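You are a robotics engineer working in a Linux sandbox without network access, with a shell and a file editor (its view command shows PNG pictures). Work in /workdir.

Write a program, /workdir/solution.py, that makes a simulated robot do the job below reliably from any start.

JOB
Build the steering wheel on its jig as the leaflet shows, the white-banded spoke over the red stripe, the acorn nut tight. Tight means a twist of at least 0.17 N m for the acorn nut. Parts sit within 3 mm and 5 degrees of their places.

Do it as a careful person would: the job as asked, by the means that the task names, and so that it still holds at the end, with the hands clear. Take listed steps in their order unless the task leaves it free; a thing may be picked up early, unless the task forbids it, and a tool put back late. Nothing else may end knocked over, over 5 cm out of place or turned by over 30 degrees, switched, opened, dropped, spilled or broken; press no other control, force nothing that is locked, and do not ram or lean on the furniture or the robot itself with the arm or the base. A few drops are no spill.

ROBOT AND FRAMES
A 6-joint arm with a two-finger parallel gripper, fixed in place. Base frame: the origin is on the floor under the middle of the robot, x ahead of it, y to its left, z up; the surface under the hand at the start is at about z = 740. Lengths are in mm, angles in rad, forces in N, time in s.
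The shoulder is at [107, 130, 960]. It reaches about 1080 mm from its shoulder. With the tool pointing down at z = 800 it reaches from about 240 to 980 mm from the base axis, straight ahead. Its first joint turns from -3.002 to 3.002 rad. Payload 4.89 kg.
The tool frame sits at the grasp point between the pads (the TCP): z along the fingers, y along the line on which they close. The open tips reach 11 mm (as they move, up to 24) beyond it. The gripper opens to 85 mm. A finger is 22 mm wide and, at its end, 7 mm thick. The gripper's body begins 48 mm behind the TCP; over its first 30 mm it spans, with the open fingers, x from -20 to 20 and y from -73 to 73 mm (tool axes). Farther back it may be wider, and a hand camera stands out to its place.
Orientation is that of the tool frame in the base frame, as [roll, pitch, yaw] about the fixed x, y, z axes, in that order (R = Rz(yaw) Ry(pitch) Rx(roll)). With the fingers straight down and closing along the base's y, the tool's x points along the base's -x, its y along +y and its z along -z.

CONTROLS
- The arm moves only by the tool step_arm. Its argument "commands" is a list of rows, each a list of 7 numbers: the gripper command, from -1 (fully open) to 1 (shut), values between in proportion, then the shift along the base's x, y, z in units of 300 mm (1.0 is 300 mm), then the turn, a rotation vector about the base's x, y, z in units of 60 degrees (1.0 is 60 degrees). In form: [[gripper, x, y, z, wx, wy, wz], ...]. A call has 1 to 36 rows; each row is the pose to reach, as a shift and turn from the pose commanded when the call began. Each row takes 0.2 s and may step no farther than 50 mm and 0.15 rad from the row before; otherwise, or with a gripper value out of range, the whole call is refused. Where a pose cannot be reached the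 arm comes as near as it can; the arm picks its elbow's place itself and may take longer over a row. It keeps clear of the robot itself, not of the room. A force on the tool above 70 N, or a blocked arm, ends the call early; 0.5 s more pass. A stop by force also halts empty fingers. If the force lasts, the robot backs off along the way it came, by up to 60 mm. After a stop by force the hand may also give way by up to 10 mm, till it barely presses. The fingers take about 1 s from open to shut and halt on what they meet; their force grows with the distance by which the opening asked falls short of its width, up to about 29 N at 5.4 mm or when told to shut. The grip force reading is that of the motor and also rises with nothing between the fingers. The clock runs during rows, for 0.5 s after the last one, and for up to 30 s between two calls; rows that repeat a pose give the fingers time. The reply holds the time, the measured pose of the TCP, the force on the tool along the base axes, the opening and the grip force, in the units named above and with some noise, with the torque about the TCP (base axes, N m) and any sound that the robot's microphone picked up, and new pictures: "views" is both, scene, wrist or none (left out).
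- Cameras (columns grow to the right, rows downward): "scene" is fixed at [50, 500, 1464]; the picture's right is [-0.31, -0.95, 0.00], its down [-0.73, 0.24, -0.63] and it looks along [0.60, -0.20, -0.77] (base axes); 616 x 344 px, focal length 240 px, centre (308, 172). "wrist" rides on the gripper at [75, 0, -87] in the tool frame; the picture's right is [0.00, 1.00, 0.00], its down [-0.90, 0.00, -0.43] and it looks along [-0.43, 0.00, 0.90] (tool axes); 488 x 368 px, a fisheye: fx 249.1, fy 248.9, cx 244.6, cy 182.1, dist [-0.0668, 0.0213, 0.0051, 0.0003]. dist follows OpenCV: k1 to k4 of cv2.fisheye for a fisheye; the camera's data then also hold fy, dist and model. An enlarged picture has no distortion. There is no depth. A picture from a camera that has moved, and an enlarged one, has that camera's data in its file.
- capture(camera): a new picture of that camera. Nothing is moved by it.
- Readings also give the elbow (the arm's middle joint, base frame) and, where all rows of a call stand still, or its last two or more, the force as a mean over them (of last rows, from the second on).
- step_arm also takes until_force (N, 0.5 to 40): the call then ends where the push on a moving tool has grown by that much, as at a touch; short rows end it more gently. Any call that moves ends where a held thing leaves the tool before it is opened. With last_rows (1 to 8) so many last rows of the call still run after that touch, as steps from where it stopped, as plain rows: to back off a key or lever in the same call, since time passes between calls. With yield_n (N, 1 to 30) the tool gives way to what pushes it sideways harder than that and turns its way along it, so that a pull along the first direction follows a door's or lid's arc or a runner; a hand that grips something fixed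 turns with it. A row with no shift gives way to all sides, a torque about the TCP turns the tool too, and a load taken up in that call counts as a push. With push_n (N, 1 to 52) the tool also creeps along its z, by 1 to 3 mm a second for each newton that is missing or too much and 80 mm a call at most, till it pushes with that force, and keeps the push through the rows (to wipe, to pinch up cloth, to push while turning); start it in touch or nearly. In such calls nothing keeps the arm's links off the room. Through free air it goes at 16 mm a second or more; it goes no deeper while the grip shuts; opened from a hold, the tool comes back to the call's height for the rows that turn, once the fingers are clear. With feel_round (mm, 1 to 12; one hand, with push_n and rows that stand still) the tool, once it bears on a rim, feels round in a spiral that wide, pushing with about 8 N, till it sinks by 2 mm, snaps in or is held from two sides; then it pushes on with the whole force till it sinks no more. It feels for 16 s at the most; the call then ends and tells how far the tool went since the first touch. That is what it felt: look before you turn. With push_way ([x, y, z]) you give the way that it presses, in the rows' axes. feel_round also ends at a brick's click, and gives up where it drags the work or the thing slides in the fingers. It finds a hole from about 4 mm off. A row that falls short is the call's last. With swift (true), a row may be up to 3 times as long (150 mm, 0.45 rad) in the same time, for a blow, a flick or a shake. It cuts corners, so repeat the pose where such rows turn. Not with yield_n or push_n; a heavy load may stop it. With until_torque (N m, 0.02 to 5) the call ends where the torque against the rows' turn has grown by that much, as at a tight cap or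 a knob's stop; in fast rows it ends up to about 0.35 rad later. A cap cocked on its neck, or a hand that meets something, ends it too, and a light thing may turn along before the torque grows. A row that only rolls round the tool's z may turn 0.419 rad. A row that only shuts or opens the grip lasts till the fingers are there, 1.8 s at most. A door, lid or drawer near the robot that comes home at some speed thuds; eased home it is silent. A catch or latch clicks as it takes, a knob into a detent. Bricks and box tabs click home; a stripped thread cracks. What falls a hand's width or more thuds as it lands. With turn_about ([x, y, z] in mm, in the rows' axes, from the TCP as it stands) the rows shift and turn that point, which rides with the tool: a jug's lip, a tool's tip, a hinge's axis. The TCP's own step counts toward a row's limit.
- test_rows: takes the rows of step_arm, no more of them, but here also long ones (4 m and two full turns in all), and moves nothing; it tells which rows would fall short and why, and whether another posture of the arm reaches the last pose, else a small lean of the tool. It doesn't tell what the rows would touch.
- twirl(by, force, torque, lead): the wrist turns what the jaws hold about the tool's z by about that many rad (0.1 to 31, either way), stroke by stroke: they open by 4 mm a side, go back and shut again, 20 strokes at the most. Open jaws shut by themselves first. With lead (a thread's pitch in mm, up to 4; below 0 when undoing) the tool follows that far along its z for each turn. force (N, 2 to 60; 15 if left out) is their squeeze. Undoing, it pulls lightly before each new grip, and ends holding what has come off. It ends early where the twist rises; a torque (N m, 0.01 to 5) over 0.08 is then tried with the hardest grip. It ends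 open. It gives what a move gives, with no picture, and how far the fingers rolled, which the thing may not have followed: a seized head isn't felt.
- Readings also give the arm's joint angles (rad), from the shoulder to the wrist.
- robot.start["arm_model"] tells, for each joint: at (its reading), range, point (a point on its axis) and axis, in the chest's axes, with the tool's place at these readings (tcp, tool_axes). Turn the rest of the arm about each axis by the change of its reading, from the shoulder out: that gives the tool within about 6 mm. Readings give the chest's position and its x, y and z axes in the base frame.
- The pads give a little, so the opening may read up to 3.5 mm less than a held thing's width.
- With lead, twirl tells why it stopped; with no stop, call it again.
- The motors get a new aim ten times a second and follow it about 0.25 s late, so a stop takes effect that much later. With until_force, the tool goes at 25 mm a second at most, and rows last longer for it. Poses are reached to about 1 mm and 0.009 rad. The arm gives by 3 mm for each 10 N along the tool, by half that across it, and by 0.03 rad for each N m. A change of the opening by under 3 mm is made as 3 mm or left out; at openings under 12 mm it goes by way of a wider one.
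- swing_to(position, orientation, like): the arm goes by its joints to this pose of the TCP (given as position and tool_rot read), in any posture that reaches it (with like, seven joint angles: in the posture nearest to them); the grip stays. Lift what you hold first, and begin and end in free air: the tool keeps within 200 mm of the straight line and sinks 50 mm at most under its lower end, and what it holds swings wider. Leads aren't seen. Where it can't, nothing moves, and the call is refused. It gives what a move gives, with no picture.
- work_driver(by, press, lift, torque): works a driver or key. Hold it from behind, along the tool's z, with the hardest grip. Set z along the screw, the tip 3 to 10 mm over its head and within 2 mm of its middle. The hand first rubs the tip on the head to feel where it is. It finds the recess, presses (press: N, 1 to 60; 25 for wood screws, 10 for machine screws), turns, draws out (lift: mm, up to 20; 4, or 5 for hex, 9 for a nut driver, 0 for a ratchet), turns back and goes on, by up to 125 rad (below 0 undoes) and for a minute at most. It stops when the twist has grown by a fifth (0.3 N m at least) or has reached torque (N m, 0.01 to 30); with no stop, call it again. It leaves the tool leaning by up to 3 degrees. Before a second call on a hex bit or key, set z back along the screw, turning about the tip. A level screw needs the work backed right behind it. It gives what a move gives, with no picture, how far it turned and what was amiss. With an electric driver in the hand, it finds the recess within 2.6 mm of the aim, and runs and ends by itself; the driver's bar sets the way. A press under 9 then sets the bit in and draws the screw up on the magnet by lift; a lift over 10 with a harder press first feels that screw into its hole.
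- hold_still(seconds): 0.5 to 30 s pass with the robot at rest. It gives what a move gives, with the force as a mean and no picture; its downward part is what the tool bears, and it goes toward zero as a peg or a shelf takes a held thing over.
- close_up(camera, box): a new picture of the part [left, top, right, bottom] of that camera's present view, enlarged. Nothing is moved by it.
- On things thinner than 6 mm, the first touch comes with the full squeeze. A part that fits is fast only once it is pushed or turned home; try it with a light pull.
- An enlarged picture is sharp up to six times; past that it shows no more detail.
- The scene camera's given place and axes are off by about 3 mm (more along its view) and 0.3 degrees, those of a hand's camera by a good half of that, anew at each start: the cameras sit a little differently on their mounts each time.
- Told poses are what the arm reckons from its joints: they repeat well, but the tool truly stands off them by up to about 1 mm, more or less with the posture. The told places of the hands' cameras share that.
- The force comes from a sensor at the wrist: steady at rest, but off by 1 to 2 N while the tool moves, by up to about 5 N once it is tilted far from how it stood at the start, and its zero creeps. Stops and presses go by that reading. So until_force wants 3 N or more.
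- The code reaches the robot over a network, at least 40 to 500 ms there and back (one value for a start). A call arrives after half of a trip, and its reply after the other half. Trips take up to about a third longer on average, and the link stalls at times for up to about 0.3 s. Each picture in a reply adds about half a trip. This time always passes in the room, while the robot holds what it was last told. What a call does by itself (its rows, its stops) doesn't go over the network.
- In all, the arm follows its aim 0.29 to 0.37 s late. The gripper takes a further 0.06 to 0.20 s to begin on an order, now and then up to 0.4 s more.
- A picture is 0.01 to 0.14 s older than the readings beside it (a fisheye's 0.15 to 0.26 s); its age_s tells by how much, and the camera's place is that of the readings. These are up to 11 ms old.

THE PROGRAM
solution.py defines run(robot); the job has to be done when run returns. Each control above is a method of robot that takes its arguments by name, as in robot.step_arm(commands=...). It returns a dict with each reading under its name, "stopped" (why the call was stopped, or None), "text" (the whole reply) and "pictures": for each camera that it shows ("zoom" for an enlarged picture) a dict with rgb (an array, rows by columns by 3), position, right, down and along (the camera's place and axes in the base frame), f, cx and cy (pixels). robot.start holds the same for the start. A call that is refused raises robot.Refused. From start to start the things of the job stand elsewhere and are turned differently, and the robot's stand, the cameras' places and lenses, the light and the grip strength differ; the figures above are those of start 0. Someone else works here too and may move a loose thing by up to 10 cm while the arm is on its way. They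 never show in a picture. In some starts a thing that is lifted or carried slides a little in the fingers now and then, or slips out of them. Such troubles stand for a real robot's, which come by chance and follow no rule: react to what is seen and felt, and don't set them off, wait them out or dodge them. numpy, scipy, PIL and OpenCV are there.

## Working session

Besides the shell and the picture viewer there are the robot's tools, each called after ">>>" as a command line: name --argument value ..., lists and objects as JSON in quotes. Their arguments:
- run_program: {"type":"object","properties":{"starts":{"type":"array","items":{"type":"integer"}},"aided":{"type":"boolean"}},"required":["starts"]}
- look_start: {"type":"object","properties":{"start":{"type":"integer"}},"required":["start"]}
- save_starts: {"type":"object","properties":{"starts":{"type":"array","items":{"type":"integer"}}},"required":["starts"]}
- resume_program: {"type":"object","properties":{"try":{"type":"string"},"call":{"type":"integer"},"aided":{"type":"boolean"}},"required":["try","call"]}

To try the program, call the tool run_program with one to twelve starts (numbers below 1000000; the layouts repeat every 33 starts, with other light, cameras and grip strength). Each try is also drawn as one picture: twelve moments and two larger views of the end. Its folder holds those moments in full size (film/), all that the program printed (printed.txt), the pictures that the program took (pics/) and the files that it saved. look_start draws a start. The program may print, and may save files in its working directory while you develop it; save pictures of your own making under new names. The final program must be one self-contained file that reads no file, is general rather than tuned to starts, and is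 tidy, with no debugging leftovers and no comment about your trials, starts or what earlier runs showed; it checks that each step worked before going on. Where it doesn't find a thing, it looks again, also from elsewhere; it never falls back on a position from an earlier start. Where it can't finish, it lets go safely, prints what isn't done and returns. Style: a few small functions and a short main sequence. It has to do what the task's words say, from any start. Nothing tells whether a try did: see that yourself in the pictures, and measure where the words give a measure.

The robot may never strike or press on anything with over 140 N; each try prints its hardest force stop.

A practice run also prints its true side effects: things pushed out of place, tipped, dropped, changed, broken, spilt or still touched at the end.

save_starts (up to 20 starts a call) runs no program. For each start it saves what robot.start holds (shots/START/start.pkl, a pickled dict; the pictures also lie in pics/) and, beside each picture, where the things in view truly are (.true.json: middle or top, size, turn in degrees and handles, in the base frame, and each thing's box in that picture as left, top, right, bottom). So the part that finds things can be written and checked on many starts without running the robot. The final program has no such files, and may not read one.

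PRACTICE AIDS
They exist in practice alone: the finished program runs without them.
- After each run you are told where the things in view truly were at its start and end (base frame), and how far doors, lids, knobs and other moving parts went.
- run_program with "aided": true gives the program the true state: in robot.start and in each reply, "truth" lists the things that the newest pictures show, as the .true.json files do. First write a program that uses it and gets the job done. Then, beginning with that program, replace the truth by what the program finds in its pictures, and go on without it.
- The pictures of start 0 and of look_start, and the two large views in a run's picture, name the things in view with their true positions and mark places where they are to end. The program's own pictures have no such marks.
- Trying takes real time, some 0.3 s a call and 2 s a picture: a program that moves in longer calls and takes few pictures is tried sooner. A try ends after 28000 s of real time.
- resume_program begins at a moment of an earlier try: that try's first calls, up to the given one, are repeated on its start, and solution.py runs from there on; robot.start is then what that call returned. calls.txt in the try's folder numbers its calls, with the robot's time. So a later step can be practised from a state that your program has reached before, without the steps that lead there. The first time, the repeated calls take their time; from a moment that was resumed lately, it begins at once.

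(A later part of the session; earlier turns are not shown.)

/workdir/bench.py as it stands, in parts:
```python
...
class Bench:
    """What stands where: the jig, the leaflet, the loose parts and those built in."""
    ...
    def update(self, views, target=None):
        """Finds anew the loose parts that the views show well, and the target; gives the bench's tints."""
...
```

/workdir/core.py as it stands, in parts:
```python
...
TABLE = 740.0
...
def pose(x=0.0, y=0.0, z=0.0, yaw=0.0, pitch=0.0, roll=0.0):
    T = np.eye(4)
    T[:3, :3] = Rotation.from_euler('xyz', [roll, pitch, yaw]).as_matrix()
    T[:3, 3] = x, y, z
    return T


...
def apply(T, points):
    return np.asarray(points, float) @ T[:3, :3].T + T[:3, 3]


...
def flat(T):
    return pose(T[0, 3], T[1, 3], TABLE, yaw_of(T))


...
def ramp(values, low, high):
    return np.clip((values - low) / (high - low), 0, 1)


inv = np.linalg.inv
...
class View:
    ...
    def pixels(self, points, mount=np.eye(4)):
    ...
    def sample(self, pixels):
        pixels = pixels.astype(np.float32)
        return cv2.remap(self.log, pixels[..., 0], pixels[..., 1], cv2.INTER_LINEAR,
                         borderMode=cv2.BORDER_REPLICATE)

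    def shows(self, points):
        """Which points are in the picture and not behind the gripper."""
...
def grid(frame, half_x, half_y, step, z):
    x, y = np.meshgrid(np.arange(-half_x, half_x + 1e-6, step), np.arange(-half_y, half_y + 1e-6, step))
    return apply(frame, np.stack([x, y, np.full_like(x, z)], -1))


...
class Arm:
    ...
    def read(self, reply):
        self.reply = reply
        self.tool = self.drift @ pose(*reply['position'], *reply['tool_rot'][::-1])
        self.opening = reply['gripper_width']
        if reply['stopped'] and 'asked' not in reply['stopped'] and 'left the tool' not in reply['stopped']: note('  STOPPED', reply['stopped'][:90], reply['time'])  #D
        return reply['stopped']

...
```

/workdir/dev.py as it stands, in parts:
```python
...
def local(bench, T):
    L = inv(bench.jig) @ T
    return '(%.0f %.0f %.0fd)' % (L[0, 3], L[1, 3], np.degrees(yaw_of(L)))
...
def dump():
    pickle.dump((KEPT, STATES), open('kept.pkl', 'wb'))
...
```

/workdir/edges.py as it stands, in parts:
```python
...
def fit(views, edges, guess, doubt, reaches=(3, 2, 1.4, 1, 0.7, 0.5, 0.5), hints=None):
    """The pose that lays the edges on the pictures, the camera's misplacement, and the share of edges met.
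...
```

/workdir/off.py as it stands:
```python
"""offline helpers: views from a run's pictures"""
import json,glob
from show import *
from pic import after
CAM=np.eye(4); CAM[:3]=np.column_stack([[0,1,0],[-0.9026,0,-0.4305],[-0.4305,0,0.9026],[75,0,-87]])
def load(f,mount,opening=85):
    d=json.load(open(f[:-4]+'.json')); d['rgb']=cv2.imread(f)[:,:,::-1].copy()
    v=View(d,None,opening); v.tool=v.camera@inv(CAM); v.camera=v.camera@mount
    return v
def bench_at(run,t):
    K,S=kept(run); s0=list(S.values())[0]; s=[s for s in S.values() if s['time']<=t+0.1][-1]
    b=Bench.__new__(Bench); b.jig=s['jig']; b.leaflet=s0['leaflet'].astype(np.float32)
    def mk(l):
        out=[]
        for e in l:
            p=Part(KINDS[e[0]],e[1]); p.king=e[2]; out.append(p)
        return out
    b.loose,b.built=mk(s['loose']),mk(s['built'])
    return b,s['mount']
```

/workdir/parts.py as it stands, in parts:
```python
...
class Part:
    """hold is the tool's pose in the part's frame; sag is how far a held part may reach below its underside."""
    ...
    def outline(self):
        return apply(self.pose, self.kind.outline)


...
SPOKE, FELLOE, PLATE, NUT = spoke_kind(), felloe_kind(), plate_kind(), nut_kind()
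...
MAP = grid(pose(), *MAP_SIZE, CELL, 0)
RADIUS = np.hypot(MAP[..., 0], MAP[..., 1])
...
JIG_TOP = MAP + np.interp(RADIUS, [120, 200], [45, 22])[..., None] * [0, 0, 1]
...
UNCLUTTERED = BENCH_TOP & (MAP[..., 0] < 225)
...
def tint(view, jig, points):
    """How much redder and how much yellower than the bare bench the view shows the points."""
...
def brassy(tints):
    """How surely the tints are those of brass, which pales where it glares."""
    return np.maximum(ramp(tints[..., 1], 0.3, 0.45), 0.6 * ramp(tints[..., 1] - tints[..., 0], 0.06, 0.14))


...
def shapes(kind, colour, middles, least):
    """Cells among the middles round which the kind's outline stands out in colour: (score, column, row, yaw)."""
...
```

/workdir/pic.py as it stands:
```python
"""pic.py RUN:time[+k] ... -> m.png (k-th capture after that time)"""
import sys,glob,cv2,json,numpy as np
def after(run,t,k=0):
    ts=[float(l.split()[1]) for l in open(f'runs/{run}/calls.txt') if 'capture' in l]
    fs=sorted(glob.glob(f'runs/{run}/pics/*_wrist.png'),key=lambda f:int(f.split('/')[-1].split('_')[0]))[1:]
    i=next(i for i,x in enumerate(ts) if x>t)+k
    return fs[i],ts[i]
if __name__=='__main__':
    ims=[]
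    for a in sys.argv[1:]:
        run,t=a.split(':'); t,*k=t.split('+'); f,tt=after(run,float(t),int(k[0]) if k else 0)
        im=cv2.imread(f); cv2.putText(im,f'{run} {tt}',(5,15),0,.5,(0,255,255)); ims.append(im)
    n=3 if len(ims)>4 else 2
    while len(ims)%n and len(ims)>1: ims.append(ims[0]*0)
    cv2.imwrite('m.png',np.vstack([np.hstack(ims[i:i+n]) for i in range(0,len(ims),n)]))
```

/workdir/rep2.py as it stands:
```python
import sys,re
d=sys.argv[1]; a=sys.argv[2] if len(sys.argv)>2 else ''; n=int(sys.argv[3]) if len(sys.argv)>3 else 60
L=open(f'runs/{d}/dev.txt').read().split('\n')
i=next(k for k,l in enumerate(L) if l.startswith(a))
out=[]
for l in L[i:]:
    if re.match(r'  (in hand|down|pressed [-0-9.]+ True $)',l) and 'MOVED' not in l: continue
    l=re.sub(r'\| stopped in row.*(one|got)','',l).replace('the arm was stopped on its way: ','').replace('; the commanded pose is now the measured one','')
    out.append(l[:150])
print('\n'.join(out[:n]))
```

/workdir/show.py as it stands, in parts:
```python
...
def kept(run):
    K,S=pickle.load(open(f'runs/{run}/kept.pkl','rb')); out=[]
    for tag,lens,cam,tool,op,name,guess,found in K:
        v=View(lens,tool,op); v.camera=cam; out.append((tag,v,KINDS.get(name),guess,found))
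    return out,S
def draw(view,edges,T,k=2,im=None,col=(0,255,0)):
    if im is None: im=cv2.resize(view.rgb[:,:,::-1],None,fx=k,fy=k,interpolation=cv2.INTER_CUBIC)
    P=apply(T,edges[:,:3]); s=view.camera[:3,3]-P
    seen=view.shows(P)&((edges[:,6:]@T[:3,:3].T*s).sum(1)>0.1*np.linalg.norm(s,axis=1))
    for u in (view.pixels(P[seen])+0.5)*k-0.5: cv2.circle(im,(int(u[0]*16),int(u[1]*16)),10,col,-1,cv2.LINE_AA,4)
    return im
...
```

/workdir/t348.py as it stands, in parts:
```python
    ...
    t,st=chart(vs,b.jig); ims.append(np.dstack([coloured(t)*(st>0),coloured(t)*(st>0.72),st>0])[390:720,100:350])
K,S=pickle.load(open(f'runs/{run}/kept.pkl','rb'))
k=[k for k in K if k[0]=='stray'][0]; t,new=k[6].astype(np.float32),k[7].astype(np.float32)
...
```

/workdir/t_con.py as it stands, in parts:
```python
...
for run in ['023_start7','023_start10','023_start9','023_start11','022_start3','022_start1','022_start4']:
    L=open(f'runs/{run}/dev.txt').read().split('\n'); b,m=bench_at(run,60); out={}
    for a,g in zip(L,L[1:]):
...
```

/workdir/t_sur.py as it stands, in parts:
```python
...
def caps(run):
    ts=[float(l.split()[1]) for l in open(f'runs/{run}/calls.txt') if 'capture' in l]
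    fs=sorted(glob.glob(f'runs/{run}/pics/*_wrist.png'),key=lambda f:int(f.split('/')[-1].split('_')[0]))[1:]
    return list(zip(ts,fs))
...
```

View /workdir/m.png

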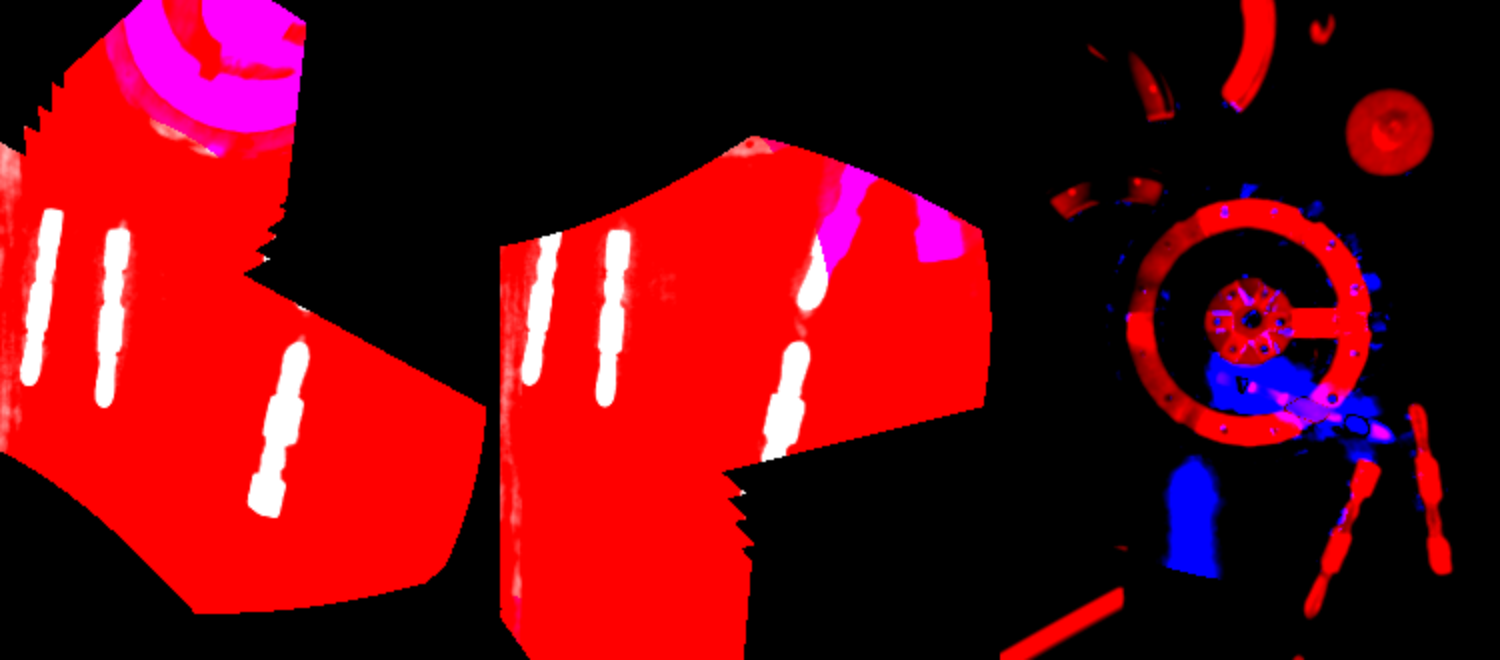

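```bash
cd /workdir && cat > t348b.py <<'E'
from off import *
run='031_start348'
b,mount=bench_at(run,60)
b.loose=[p for p in b.loose if not p.king]
V=lambda t,k=0: load(after(run,t,k)[0],mount)
b.update([V(84),V(84,1)]); b.update([V(101,k) for k in range(5)])
import off, show
g=Bench.update.__globals__
r0=g['refine']
def r(view,jig,part):
    a=local(b,part.pose); x=r0(view,jig,part); print(part.kind.name,a,'->',local(b,part.pose),x,part.seen,part.king); return x
g['refine']=r
b.update([V(150),V(150,1)])
E
python t348b.py;  python rep2.py 031_start342 '' 200 | grep -n -B3 -A12 "hub plate (" | head -60;  python pic.py 031_start342:826 031_start342:835 031_start342:895 031_start342:950 031_start342:958 031_start342:965
```

```text
spoke (-140 318 96d) -> (-139 319 95d) True 0.91 1.14 False
spoke (-210 296 96d) -> (-210 298 99d) True 0.83 1.33 False
spoke (28 428 104d) -> (33 427 -78d) True 0.83 1.02 False
spoke (66 246 112d) -> (67 240 113d) True 0.44 0.11 True
spoke (-190 350 92d) -> (-190 350 92d) False 0.21 0.13 False
63-  pressed 8.9 True HIGH
64-  WORKED in [-0.4 -0.9 -8.5] [-0.8, -0.8, 2.9] None
65-spoke 6 612.0
66: approach hub plate (148 -150 -0d) set_down [-0.  0. 28.] 54 seen 0.81 9.00 
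67: approach hub plate (150 -151 0d) set_down [-0.  0. 28.] 54 seen 0.77 9.00 
68-  gripped 36.0 5.1 [-0.9, -0.1, 3.4] 626.1 
69-  TROUBLE INJECTED drop | None (-74 -325 150d) 63 632.1
70-  COUNT 13 ['felloe']
71-  STRAY look [] 652.7
72-  STRAY look [] 652.7
73-  STRAY look [] 675.4
74-  changed [0.2, 0.07, 0.03, 0.07, 0.04]
75-  CHECK spoke (105 0 -0d)
76- approach spoke (81 238 -169d) insert [ 9. -0. 26.] 36 seen 0.78 0.05 
77- approach spoke (82 238 -169d) turn_over [ 9. -0. 35.] 34 seen 0.90 0.04 tipped
78- approach spoke (81 238 -169d) turn_over [ 9.  0. 35.] 34 seen 0.91 0.05 tipped
79-  gripped 18.2 10.7 [-0.1, 0.1, 0.6] 726.1 
```

View /workdir/m.png

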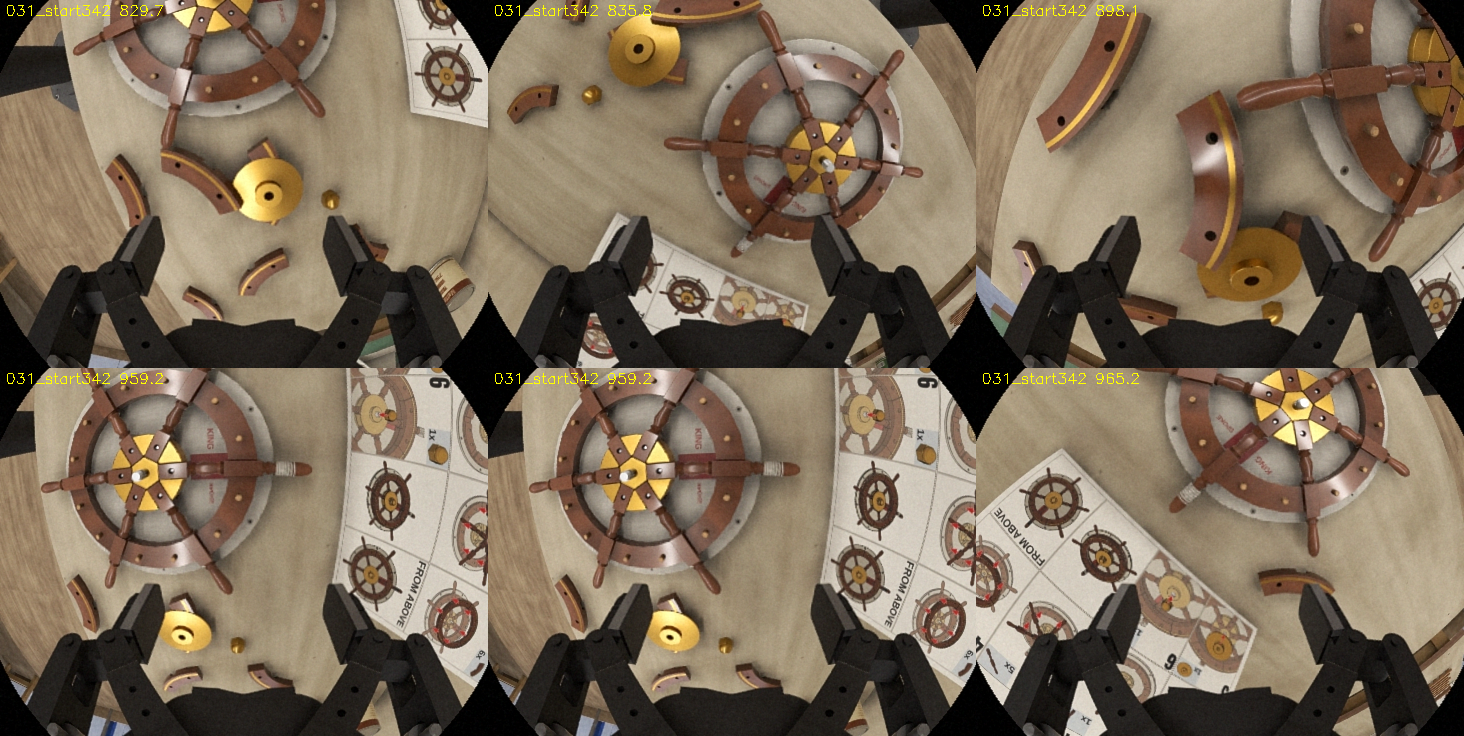

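```bash
cd /workdir && cat > t_king.py <<'E'
from off import *
import os,pickle
from multiprocessing import Pool
def one(d):
    run=d.split('/')[-1]; out=[]
    try: K,S=pickle.load(open(f'{d}/kept.pkl','rb'))
    except Exception: return out
    if 'king spoke' not in S: return out
    s0=S['king spoke']; jig=s0['jig']; mount=s0['mount']
    sp=[e for e in s0['loose'] if e[0]=='spoke']
    if sum(bool(e[2]) for e in sp)!=1: print(run,'kings',sum(bool(e[2]) for e in sp),len(sp)); return out
    ts=[float(l.split()[1]) for l in open(f'{d}/calls.txt') if 'capture' in l]
    fs=sorted(glob.glob(f'{d}/pics/*_wrist.png'),key=lambda f:int(f.split('/')[-1].split('_')[0]))[1:]
    tend=S['felloe 1']['time'] if 'felloe 1' in S else 200
    for t,f in zip(ts,fs):
        if t>tend: break
        if t<30: continue
        v=load(f,mount)
        if v.tool[2,3]<TABLE+70: continue
        for e in sp:
            p=Part(SPOKE,e[1]); s=v.camera[:3,3]-p.pose[:3,3]
            if s[2]/np.linalg.norm(s)<0.72 or not v.shows(p.outline()).all() or s[2]>420: continue
            T,_,share=fit([v],SPOKE.plain,p.pose,[3,3,.3,.001,.001,.1],(2,1.4,1,.7,.5))
            if share<0.6: continue
            T=flat(T)
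            band=grid(T@pose(54),6,4,1,14)
            tb=tint(v,jig,band); lb=v.sample(v.pixels(band))
            wide=tint(v,jig,grid(T@pose(54),8,6,1,12))
            ref=tint(v,jig,grid(T@pose(76),3,4,1,14))
            around=v.sample(v.pixels(np.vstack([grid(T@pose(54,y),8,2,1,0) for y in (-20,20)])))
            out.append((run,t,f,bool(e[2]),s[2],np.median(tb[...,0]),np.median(tb[...,1]),np.percentile(wide[...,0],80),np.median(ref[...,0]),np.median(lb[...,1])-np.median(around[...,1]),T,mount))
    return out
if __name__=='__main__':
    R=sum(Pool(8).map(one,sorted(d for d in glob.glob('runs/0*') if int(d[5:8])>=18)),[])
    pickle.dump(R,open('king.pkl','wb'))
    for k in (True,False):
        A=np.array([r[4:10] for r in R if r[3]==k]); print(k,len(A)); print(np.percentile(A,[0,1,5,50,95,99,100],axis=0).round(2))
E
nproc; time python t_king.py
```

```text
2
025_start6 kings 0 6
True 129
[[ 1.6830e+02 -4.0000e-02 -1.0000e-01 -3.0000e-02  9.0000e-02 -4.3000e-01]
 [ 1.7217e+02 -4.0000e-02 -1.0000e-01 -2.0000e-02  1.4000e-01 -2.2000e-01]
 [ 1.7308e+02 -4.0000e-02 -9.0000e-02 -2.0000e-02  1.8000e-01 -1.0000e-02]
 [ 3.7707e+02 -3.0000e-02 -7.0000e-02  0.0000e+00  2.5000e-01  1.0000e-01]
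 [ 3.8038e+02 -1.0000e-02 -5.0000e-02  2.0000e-02  3.3000e-01  2.9000e-01]
 [ 3.8118e+02 -1.0000e-02 -4.0000e-02  3.0000e-02  3.6000e-01  4.9000e-01]
 [ 3.8162e+02  0.0000e+00 -2.0000e-02  4.0000e-02  3.6000e-01  5.2000e-01]]
False 989
[[ 1.6909e+02  1.0000e-01 -1.1000e-01  1.3000e-01  9.0000e-02 -7.1000e-01]
 [ 1.7233e+02  1.2000e-01 -7.0000e-02  1.7000e-01  1.4000e-01 -6.3000e-01]
 [ 1.7293e+02  1.5000e-01 -5.0000e-02  2.0000e-01  1.7000e-01 -5.2000e-01]
 [ 3.0971e+02  2.3000e-01  3.0000e-02  2.7000e-01  2.4000e-01 -3.8000e-01]
 [ 3.8007e+02  3.0000e-01  9.0000e-02  3.3000e-01  3.0000e-01 -2.0000e-01]
 [ 3.8133e+02  3.2000e-01  1.2000e-01  3.5000e-01  3.3000e-01 -1.1000e-01]
 [ 3.8162e+02  3.5000e-01  1.4000e-01  3.7000e-01  3.6000e-01  1.2000e-01]]
real	0m28.240s
user	0m49.190s
sys	0m4.128s
```

```bash
cd /workdir && python rep2.py 025_start6 '' 12; cat t_sur.py
```

```text
jig share 0.77265483
jig [651.3 228. ] [ 1.2  1.3 -0.9] 14
king spoke 53.4
  SURVEY
  SURVEY
 approach spoke (208 111 -69d) insert [ 9. -0. 26.] 36 seen 0.66 0.49 
 approach spoke (208 112 -69d) insert [ 9. -0. 26.] 36 seen 0.81 1.43 
  gripped 18.0 1.5 [-0.5, -0.3, 0.0] 114.4
  TROUBLE INJECTED drop | None (133 21 166d) 108 118.9
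  COUNT 14 []
  changed []
 approach spoke (167 78 -39d) insert [ 9. -0. 26.] 36 seen 0.81 0.03 
from off import *
import os
def caps(run):
    ts=[float(l.split()[1]) for l in open(f'runs/{run}/calls.txt') if 'capture' in l]
    fs=sorted(glob.glob(f'runs/{run}/pics/*_wrist.png'),key=lambda f:int(f.split('/')[-1].split('_')[0]))[1:]
    return list(zip(ts,fs))
def survey_of(run):
    K,S=kept(run); t0=S['king spoke']['time']; b,m=bench_at(run,t0)
    vs=[load(f,m) for t,f in caps(run) if t<t0-0.5][-5:]
    b.loose=[]; tints=b.update(vs)
    return b,vs,tints
if __name__=='__main__':
  ims=[]
  for run in sys.argv[1:]:
    b,vs,tints=survey_of(run)
    t,steep=chart(vs,b.jig)
    im=np.dstack([brassy(tints),coloured(tints)*.7,ramp(tints[...,0],0,.3)])*255
    im=np.ascontiguousarray(im.astype(np.uint8))
    for p in detect(t,steep,(b.heights([])==0)&BENCH_TOP,b.jig): cv2.polylines(im,[cells(b.jig,p.outline()).astype(np.int32)],True,(255,0,255))
    for p in b.loose: cv2.polylines(im,[cells(b.jig,p.outline()).astype(np.int32)],True,(0,255,0))
    ims.append(im[60:720,90:400]); print(run,len(b.loose),[k.name for k in b.missing()])
  cv2.imwrite('m.png',cv2.resize(np.hstack(ims),None,fx=1.3,fy=1.3))
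```

```bash
cd /workdir && cat > t_k2.py <<'E'
from t_sur import *
run='025_start6'
K,S=kept(run); t0=S['king spoke']['time']; b,m=bench_at(run,t0)
C=[c for c in caps(run) if c[0]>28][:15]
g=Bench.update.__globals__; r0=g['refine']; ims=[]
def r(view,jig,part):
    x=r0(view,jig,part)
    if part.kind is SPOKE and np.linalg.norm((inv(jig)@part.pose)[:2,3]-[208,111])<40:
        print(local(b,part.pose),x,part.seen,part.king,[np.median(tint(view,jig,grid(part.pose@pose(s),6,4,1,14))[...,0]).round(2) for s in (54,-54)])
        u=view.pixels(part.pose[:3,3]).astype(int)*3; im=draw(view,SPOKE.edges,part.pose,3); im=cv2.copyMakeBorder(im,250,250,250,250,0); ims.append(im[u[1]:u[1]+500,u[0]:u[0]+500])
    return x
g['refine']=r
for i in range(3):
    b.loose=[]; b.update([load(f,m) for t,f in C[5*i:5*i+5]])
cv2.imwrite('m.png',np.hstack(ims))
E
python t_k2.py
```

```text
(200 119 111d) True 0.53 0.15 False [np.float32(0.3), np.float32(0.07)]
(206 111 -64d) True 0.55 0.10 True [np.float32(-0.04), np.float32(0.28)]
(208 111 -69d) True 0.66 0.49 True [np.float32(-0.04), np.float32(0.33)]
```

View /workdir/m.png

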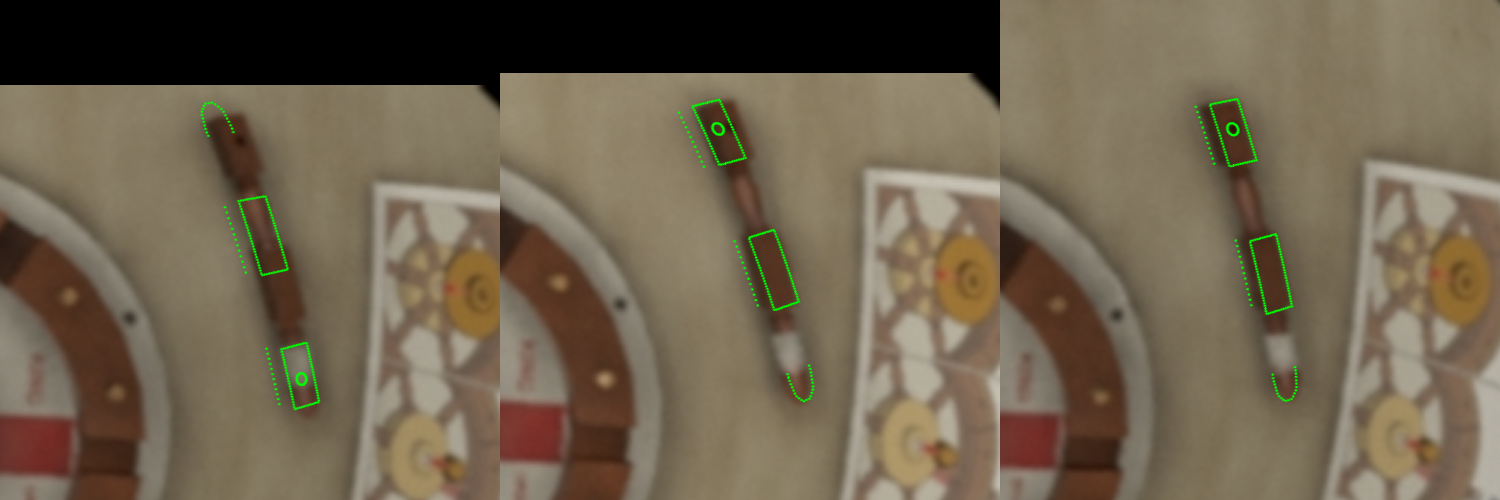

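```bash
cd /workdir && mkdir -p old4 && cp core.py edges.py parts.py bench.py main.py dev.py old4/ && cat > t_str.py <<'E'
from t_sur import *
import re
from multiprocessing import Pool
def one(run):
    out=[]
    try: K,S=pickle.load(open(f'runs/{run}/kept.pkl','rb'))
    except Exception: return out
    K=[k for k in K if k[0]=='stray']
    L=open(f'runs/{run}/dev.txt').read().split('\n'); C=caps(run); n=-1
    for i,l in enumerate(L):
        if 'STRAY look' not in l: continue
        n+=1
        if 'COUNT' not in L[i-1] or n>=len(K): continue
        t=float(l.split()[-1]); kinds=[KINDS[x] for x in eval(L[i-1][L[i-1].index('['):])]
        b,m=bench_at(run,t); j=max(k for k,c in enumerate(C) if c[0]<t+0.6)
        vs=[load(C[j-k][1],m) for k in range(3)]; new=K[n][7].astype(np.float32); pts=apply(b.jig,JIG_TOP)
        T=[tint(v,b.jig,pts)*v.shows(pts)[...,None] for v in vs]
        res=[]
        for tints in (T[0],np.max(T,0)):
            f=[(round(float(s),2),k.name,MAP[r,c][:2].tolist(),round(np.degrees(y))) for k in kinds for col in [brassy(tints) if k in (PLATE,NUT) else ramp(tints[...,0],.1,.25)] for s,c,r,y in shapes(k,np.minimum(col,.3+new),UNCLUTTERED&(RADIUS<260),.33)]
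            res.append(max(f) if f else None)
        nxt=next((x for x in L[i+1:i+8] if x.startswith('  STRAY') and 'look' not in x or 'changed' in x),'')
        if any(res): out.append((run,t,res,nxt[:45]))
    return out
if __name__=='__main__':
    runs=[d[5:] for d in sorted(glob.glob('runs/0*')) if int(d[5:8]) in (28,29,31) and '342' not in d]
    for r in sum(Pool(2).map(one,runs),[]): print(*r)
E
time python t_str.py
```

```text
028_start10 882.8 [(0.56, 'hub plate', [4.0, -150.0], 0), (0.6, 'hub plate', [-2.0, -156.0], 0)]   STRAY hub plate (4 -148 -0d) 32 
028_start10 923.5 [(0.59, 'hub plate', [6.0, -158.0], 0), (0.76, 'hub plate', [4.0, -160.0], 0)]   STRAY hub plate (8 -162 -0d) 31 
028_start10 963.6 [(0.86, 'hub plate', [4.0, -172.0], 0), (0.89, 'hub plate', [4.0, -178.0], 0)]   STRAY hub plate (6 -170 -0d) 9 
028_start10 1005.5 [(0.86, 'hub plate', [4.0, -174.0], 0), (0.9, 'hub plate', [2.0, -178.0], 0)]   STRAY hub plate (6 -172 -0d) 9 
028_start10 1267.5 [(0.57, 'hub plate', [2.0, -156.0], 0), (0.65, 'hub plate', [-2.0, -158.0], 0)]   STRAY hub plate (8 -162 -0d) 32 
028_start10 1307.1 [(0.59, 'hub plate', [2.0, -158.0], 0), (0.78, 'hub plate', [2.0, -160.0], 0)]   STRAY hub plate (6 -172 -0d) 29 
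028_start10 1347.7 [(0.84, 'hub plate', [-2.0, -168.0], 0), (0.87, 'hub plate', [-2.0, -172.0], 0)]   STRAY hub plate (-2 -166 -0d) 10 
028_start12 809.6 [(0.85, 'hub plate', [-6.0, -172.0], 0), (0.88, 'hub plate', [-6.0, -170.0], 0)]   STRAY hub plate (-6 -168 0d) 9 
028_start12 850.3 [(0.85, 'hub plate', [-8.0, -174.0], 0), (0.89, 'hub plate', [-8.0, -178.0], 0)]   STRAY hub plate (-6 -170 0d) 8 
028_start12 1025.1 [(0.64, 'hub plate', [-2.0, -154.0], 0), (0.72, 'hub plate', [0.0, -154.0], 0)]   STRAY hub plate (-2 -152 0d) 31 
028_start12 1063.8 [(0.86, 'hub plate', [-2.0, -170.0], 0), (0.89, 'hub plate', [-2.0, -172.0], 0)]   STRAY hub plate (-2 -168 0d) 9 
028_start12 1104.5 [(0.87, 'hub plate', [-4.0, -172.0], 0), (0.91, 'hub plate', [-4.0, -178.0], 0)]   STRAY hub plate (-2 -172 0d) 8 
028_start12 1146.9 [(0.86, 'hub plate', [-4.0, -174.0], 0), (0.9, 'hub plate', [-4.0, -178.0], 0)]   STRAY hub plate (-2 -170 0d) 9 
028_start12 1255.3 [(0.95, 'hub plate', [2.0, -132.0], 0), (0.84, 'hub plate', [2.0, -132.0], 0)]   STRAY hub plate (2 -132 0d) 46 
028_start16 1224.4 [(0.88, 'hub plate', [150.0, -82.0], 0), (0.91, 'hub plate', [150.0, -82.0], 0)]   STRAY hub plate (148 -80 0d) 9 
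028_start16 1663.3 [(0.62, 'hub plate', [-2.0, -158.0], 0), (0.7, 'hub plate', [-2.0, -156.0], 0)]   STRAY hub plate (0 -162 0d) 32 
028_start16 1702.0 [(0.89, 'hub plate', [-6.0, -172.0], 0), (0.92, 'hub plate', [-6.0, -174.0], 0)]   STRAY hub plate (-6 -168 0d) 9 
028_start16 1743.4 [(0.9, 'hub plate', [-10.0, -174.0], 0), (0.92, 'hub plate', [-10.0, -178.0], 0)]   STRAY hub plate (-10 -172 0d) 9 
028_start17 749.9 [(0.87, 'hub plate', [-2.0, -170.0], 0), (0.89, 'hub plate', [0.0, -170.0], 0)]   STRAY hub plate (-2 -168 0d) 9 
028_start17 926.2 [(0.88, 'hub plate', [-2.0, -92.0], 0), (0.86, 'hub plate', [-2.0, -94.0], 0)]   STRAY hub plate (-2 -92 0d) 46 
028_start17 1006.3 [(0.83, 'hub plate', [0.0, -166.0], 0), (0.85, 'hub plate', [0.0, -166.0], 0)]   STRAY hub plate (0 -162 0d) 9 
028_start17 1047.3 [(0.88, 'hub plate', [10.0, -174.0], 0), (0.93, 'hub plate', [10.0, -178.0], 0)]   STRAY hub plate (10 -172 0d) 7 
028_start2 1148.7 [(0.66, 'hub plate', [0.0, -156.0], 0), (0.7, 'hub plate', [0.0, -156.0], 0)]   STRAY hub plate (-0 -148 0d) 32 
028_start2 1188.4 [(0.67, 'hub plate', [0.0, -158.0], 0), (0.79, 'hub plate', [2.0, -162.0], 0)]   STRAY hub plate (0 -154 0d) 31 
028_start2 1227.7 [(0.87, 'hub plate', [-2.0, -170.0], 0), (0.91, 'hub plate', [0.0, -174.0], 0)]   STRAY hub plate (-2 -166 0d) 9 
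028_start2 1371.2 [(0.87, 'hub plate', [-4.0, -170.0], 0), (0.91, 'hub plate', [-2.0, -172.0], 0)]   STRAY hub plate (-2 -168 0d) 9 
028_start2 1412.1 [(0.86, 'hub plate', [-4.0, -174.0], 0), (0.9, 'hub plate', [-4.0, -176.0], 0)]   STRAY hub plate (-2 -170 0d) 9 
028_start2 1595.5 [(0.67, 'hub plate', [0.0, -158.0], 0), (0.69, 'hub plate', [0.0, -158.0], 0)]   STRAY hub plate (-0 -152 0d) 31 
028_start2 1633.7 [(0.88, 'hub plate', [0.0, -172.0], 0), (0.91, 'hub plate', [0.0, -174.0], 0)]   STRAY hub plate (2 -170 0d) 9 
028_start4 814.4 [(0.74, 'hub plate', [-4.0, 178.0], 0), (0.78, 'hub plate', [-2.0, 172.0], 0)]   STRAY hub plate (-4 180 0d) 9 
028_start4 912.6 [(0.75, 'hub plate', [-4.0, 180.0], 0), (0.77, 'hub plate', [-2.0, 178.0], 0)]   STRAY hub plate (-6 180 0d) 9 
028_start4 1123.0 [(0.76, 'hub plate', [-6.0, 184.0], 0), (0.78, 'hub plate', [-4.0, 182.0], 0)]   STRAY hub plate (-6 182 0d) 8 
029_start0 90.0 [(0.53, 'spoke', [68.0, 48.0], 16), (0.57, 'spoke', [66.0, 46.0], 16)]   STRAY spoke (68 48 16d) 33 
029_start0 776.0 [(0.61, 'felloe', [6.0, -102.0], 160), (0.59, 'felloe', [6.0, -102.0], 160)]   STRAY felloe (6 -102 160d) 31 
029_start0 822.7 [(0.62, 'felloe', [8.0, -102.0], 160), (0.59, 'felloe', [8.0, -102.0], 160)]   STRAY felloe (8 -102 160d) 30 
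029_start0 874.9 [(0.61, 'felloe', [8.0, -104.0], 160), (0.59, 'felloe', [8.0, -102.0], 160)]   STRAY felloe (8 -104 160d) 31 
029_start0 921.7 [(0.61, 'felloe', [8.0, -102.0], 160), (0.59, 'felloe', [8.0, -102.0], 160)]   STRAY felloe (8 -102 160d) 27 
029_start0 975.0 [(0.61, 'felloe', [8.0, -104.0], 160), (0.58, 'felloe', [8.0, -102.0], 160)]   STRAY felloe (8 -104 160d) 31 
029_start0 1102.0 [(0.54, 'felloe', [-14.0, -78.0], 228), (0.54, 'felloe', [-12.0, -74.0], 36)]   STRAY felloe (-14 -78 -132d) 36 
029_start11 103.5 [(0.62, 'felloe', [-10.0, 234.0], 128), (0.67, 'felloe', [-6.0, 236.0], 128)]   STRAY felloe (-10 234 128d) 0 
029_start11 233.2 [(0.4, 'spoke', [4.0, 242.0], 172), (0.4, 'spoke', [4.0, 242.0], 172)]   STRAY spoke (4 242 172d) 2 
029_start11 522.3 [(0.67, 'spoke', [-78.0, 132.0], 120), (0.77, 'spoke', [-80.0, 136.0], 120)]   STRAY spoke (-78 132 120d) 15 
029_start11 921.2 [(0.62, 'spoke', [-82.0, -16.0], 104), (0.6, 'spoke', [-82.0, -16.0], 104)]   STRAY spoke (-82 -16 104d) 35 
029_start11 1278.6 [(0.6, 'felloe', [114.0, -168.0], 188), (0.61, 'felloe', [114.0, -170.0], 188)]   STRAY felloe (114 -168 -172d) 14 
029_start11 2427.8 [(0.88, 'hub plate', [2.0, -92.0], 0), (0.86, 'hub plate', [2.0, -94.0], 0)]   STRAY hub plate (2 -90 -0d) 46 
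029_start13 212.7 [(0.56, 'spoke', [-146.0, 98.0], 16), (0.65, 'spoke', [-140.0, 102.0], 16)]   STRAY spoke (-144 100 16d) 24 
029_start13 675.0 [(0.53, 'felloe', [-14.0, -32.0], 24), (0.47, 'felloe', [-22.0, -30.0], 192)]   STRAY felloe (-14 -32 24d) 38 
029_start13 1104.5 [(0.89, 'felloe', [-76.0, -176.0], 120), (0.9, 'felloe', [-78.0, -176.0], 120)]   STRAY felloe (-76 -176 120d) 0 
029_start14 163.5 [(0.53, 'spoke', [76.0, 130.0], 60), (0.75, 'spoke', [78.0, 130.0], 60)]   STRAY spoke (76 130 60d) 19 
029_start14 603.2 [(0.67, 'spoke', [-52.0, -88.0], 60), (0.71, 'spoke', [-54.0, -90.0], 60)]   STRAY spoke (-52 -88 60d) 20 
029_start14 817.5 [(0.71, 'hub plate', [114.0, 92.0], 0), (0.81, 'hub plate', [116.0, 94.0], 0)]   STRAY hub plate (104 90 0d) 28 
029_start14 858.9 [(0.81, 'hub plate', [124.0, 92.0], 0), (0.89, 'hub plate', [126.0, 92.0], 0)]   STRAY hub plate (120 88 0d) 22 
029_start14 902.0 [(0.81, 'hub plate', [126.0, 92.0], 0), (0.9, 'hub plate', [128.0, 92.0], 0)]   STRAY hub plate (120 88 0d) 22 
029_start14 944.4 [(0.82, 'hub plate', [128.0, 92.0], 0), (0.9, 'hub plate', [130.0, 92.0], 0)]   STRAY hub plate (124 90 0d) 21 
029_start14 988.3 [(0.89, 'hub plate', [140.0, 94.0], 0), (0.95, 'hub plate', [142.0, 94.0], 0)]   STRAY hub plate (138 92 0d) 9 
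029_start14 1033.1 [(0.89, 'hub plate', [148.0, 82.0], 0), (0.95, 'hub plate', [152.0, 82.0], 0)]   STRAY hub plate (148 80 0d) 9 
029_start15 101.4 [(0.45, 'spoke', [128.0, 64.0], 16), (0.55, 'spoke', [132.0, 64.0], 16)]   STRAY spoke (128 64 16d) 29 
029_start15 270.2 [(0.48, 'spoke', [-54.0, 146.0], 76), (0.66, 'spoke', [-54.0, 146.0], 76)]   STRAY spoke (-54 146 76d) 19 
029_start15 926.2 [(0.56, 'felloe', [104.0, -42.0], 212), (0.56, 'felloe', [96.0, -48.0], 228)]   STRAY felloe (104 -42 -148d) 40 
029_start18 138.7 [(0.47, 'spoke', [88.0, 132.0], 56), (0.61, 'spoke', [86.0, 130.0], 52)]   STRAY spoke (88 132 56d) 19 
029_start18 291.5 [None, (0.47, 'spoke', [-88.0, 188.0], 108)]   STRAY spoke (-92 200 108d) 6 
029_start18 744.8 [(0.59, 'spoke', [-56.0, -36.0], 120), (0.63, 'spoke', [-58.0, -34.0], 120)]   STRAY spoke (-56 -36 120d) 36 
029_start18 1217.8 [(0.85, 'felloe', [44.0, -174.0], 356), (0.86, 'felloe', [44.0, -174.0], 356)]   STRAY felloe (44 -174 -4d) 19 
029_start18 1434.3 [(0.61, 'felloe', [-62.0, -26.0], 140), (0.58, 'felloe', [-56.0, -20.0], 136)]   STRAY felloe (-62 -26 140d) 39 
029_start19 96.2 [(0.33, 'spoke', [-4.0, 190.0], 44), (0.62, 'spoke', [0.0, 194.0], 44)]   STRAY spoke (-2 196 44d) 11 
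029_start19 386.5 [(0.64, 'spoke', [-8.0, 144.0], 120), (0.67, 'spoke', [-8.0, 144.0], 120)]   STRAY spoke (-8 144 120d) 27 
029_start19 1066.3 [(0.44, 'felloe', [62.0, 82.0], 68), (0.57, 'felloe', [50.0, 42.0], 44)]   STRAY felloe (62 82 68d) 20 
029_start19 1111.2 [(0.59, 'felloe', [40.0, 48.0], 204), (0.59, 'felloe', [38.0, 48.0], 208)]   STRAY felloe (40 48 -156d) 51 
029_start3 137.4 [(0.65, 'spoke', [114.0, 142.0], 48), (0.68, 'spoke', [116.0, 144.0], 48)]   STRAY spoke (114 142 48d) 20 
029_start5 330.7 [(0.77, 'spoke', [-128.0, 118.0], 84), (0.83, 'spoke', [-130.0, 114.0], 84)]   STRAY spoke (-128 118 84d) 10 
029_start5 967.3 [(0.69, 'felloe', [68.0, -206.0], 116), (0.69, 'felloe', [68.0, -206.0], 116)]   STRAY felloe (68 -206 116d) 3 
029_start5 1271.7 [None, (0.37, 'felloe', [70.0, -216.0], 88)]   STRAY felloe (68 -232 -88d) 15 
029_start5 1555.9 [(0.85, 'acorn nut', [-14.0, -120.0], 0), (0.86, 'acorn nut', [-14.0, -124.0], 0)]   STRAY acorn nut (-14 -120 0d) 47 
029_start9 93.2 [None, (0.49, 'spoke', [-20.0, 192.0], 56)]   STRAY spoke (-24 190 52d) 7 
029_start9 232.8 [(0.58, 'spoke', [-28.0, 94.0], 152), (0.63, 'spoke', [-32.0, 94.0], 152)]   STRAY spoke (-28 94 152d) 29 
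029_start9 391.5 [(0.51, 'spoke', [2.0, 228.0], 128), (0.63, 'spoke', [2.0, 228.0], 128)]   STRAY spoke (2 228 128d) 15 
029_start9 1243.8 [(0.88, 'felloe', [100.0, -172.0], 156), (0.89, 'felloe', [100.0, -174.0], 156)]   STRAY felloe (100 -172 156d) 16 
031_start333 297.8 [(0.69, 'spoke', [-74.0, 134.0], 116), (0.73, 'spoke', [-74.0, 136.0], 112)]   STRAY spoke (-74 134 116d) 19 
031_start333 605.8 [(0.49, 'spoke', [-74.0, 26.0], 116), (0.6, 'spoke', [-74.0, 28.0], 116)]   STRAY spoke (-74 26 116d) 36 
031_start333 1086.1 [(0.57, 'felloe', [6.0, -126.0], 24), (0.55, 'felloe', [8.0, -132.0], 20)]   STRAY felloe (6 -126 24d) 31 
031_start333 1253.9 [(0.66, 'felloe', [-22.0, -30.0], 40), (0.6, 'felloe', [-22.0, -32.0], 40)]   STRAY felloe (-22 -30 40d) 38 
031_start336 145.6 [(0.56, 'spoke', [20.0, 166.0], 64), (0.73, 'spoke', [20.0, 160.0], 68)]   STRAY spoke (20 166 64d) 22 
031_start336 195.0 [(0.7, 'spoke', [12.0, 170.0], 72), (0.77, 'spoke', [12.0, 166.0], 72)]   STRAY spoke (12 170 72d) 21 
031_start336 445.5 [(0.42, 'spoke', [-46.0, -70.0], 96), (0.58, 'spoke', [-46.0, -68.0], 96)]   STRAY spoke (-46 -70 96d) 33 
031_start336 541.1 [(0.61, 'spoke', [-100.0, -122.0], 156), (0.72, 'spoke', [-100.0, -122.0], 156)]   STRAY spoke (-100 -122 156d) 17 
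031_start336 767.5 [(0.4, 'felloe', [26.0, -118.0], 352), (0.41, 'felloe', [28.0, -110.0], 352)]   STRAY felloe (26 -118 -8d) 32 
031_start338 100.3 [(0.47, 'spoke', [10.0, 162.0], 76), (0.48, 'spoke', [10.0, 162.0], 76)]   STRAY spoke (10 162 76d) 22 
031_start338 336.6 [(0.41, 'spoke', [-112.0, 96.0], 100), (0.64, 'spoke', [-116.0, 124.0], 108)]   STRAY spoke (-112 96 100d) 25 
031_start338 391.6 [(0.69, 'spoke', [-114.0, 104.0], 100), (0.69, 'spoke', [-116.0, 118.0], 100)]   STRAY spoke (-116 120 100d) 20 
031_start338 894.7 [(0.38, 'felloe', [38.0, -106.0], 80), (0.71, 'felloe', [46.0, -160.0], 348)]   STRAY felloe (38 -106 80d) 35 
031_start338 943.5 [(0.46, 'felloe', [48.0, -138.0], 352), (0.69, 'felloe', [46.0, -156.0], 336)]   STRAY felloe (48 -138 -8d) 32 
031_start338 1076.5 [(0.64, 'felloe', [78.0, -100.0], 48), (0.65, 'felloe', [88.0, -104.0], 196)]   STRAY felloe (78 -100 48d) 38 
031_start338 1963.7 [(0.85, 'acorn nut', [66.0, -100.0], 0), (0.92, 'acorn nut', [66.0, -100.0], 0)]   STRAY acorn nut (66 -100 -0d) 46 
031_start345 339.5 [(0.52, 'spoke', [-110.0, 60.0], 0), (0.62, 'spoke', [-108.0, 62.0], 0)]   STRAY spoke (-110 60 0d) 31 
031_start345 563.7 [(0.66, 'spoke', [-58.0, -100.0], 60), (0.66, 'spoke', [-60.0, -102.0], 60)]   STRAY spoke (-58 -100 60d) 30 
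031_start345 1000.5 [(0.63, 'felloe', [46.0, -94.0], 20), (0.57, 'felloe', [44.0, -94.0], 20)]   STRAY felloe (46 -94 20d) 40 
031_start348 100.5 [None, (0.51, 'spoke', [56.0, 84.0], 20)]   STRAY spoke (-188 350 92d) 0 
real	1m43.318s
user	3m9.164s
sys	0m8.175s
```

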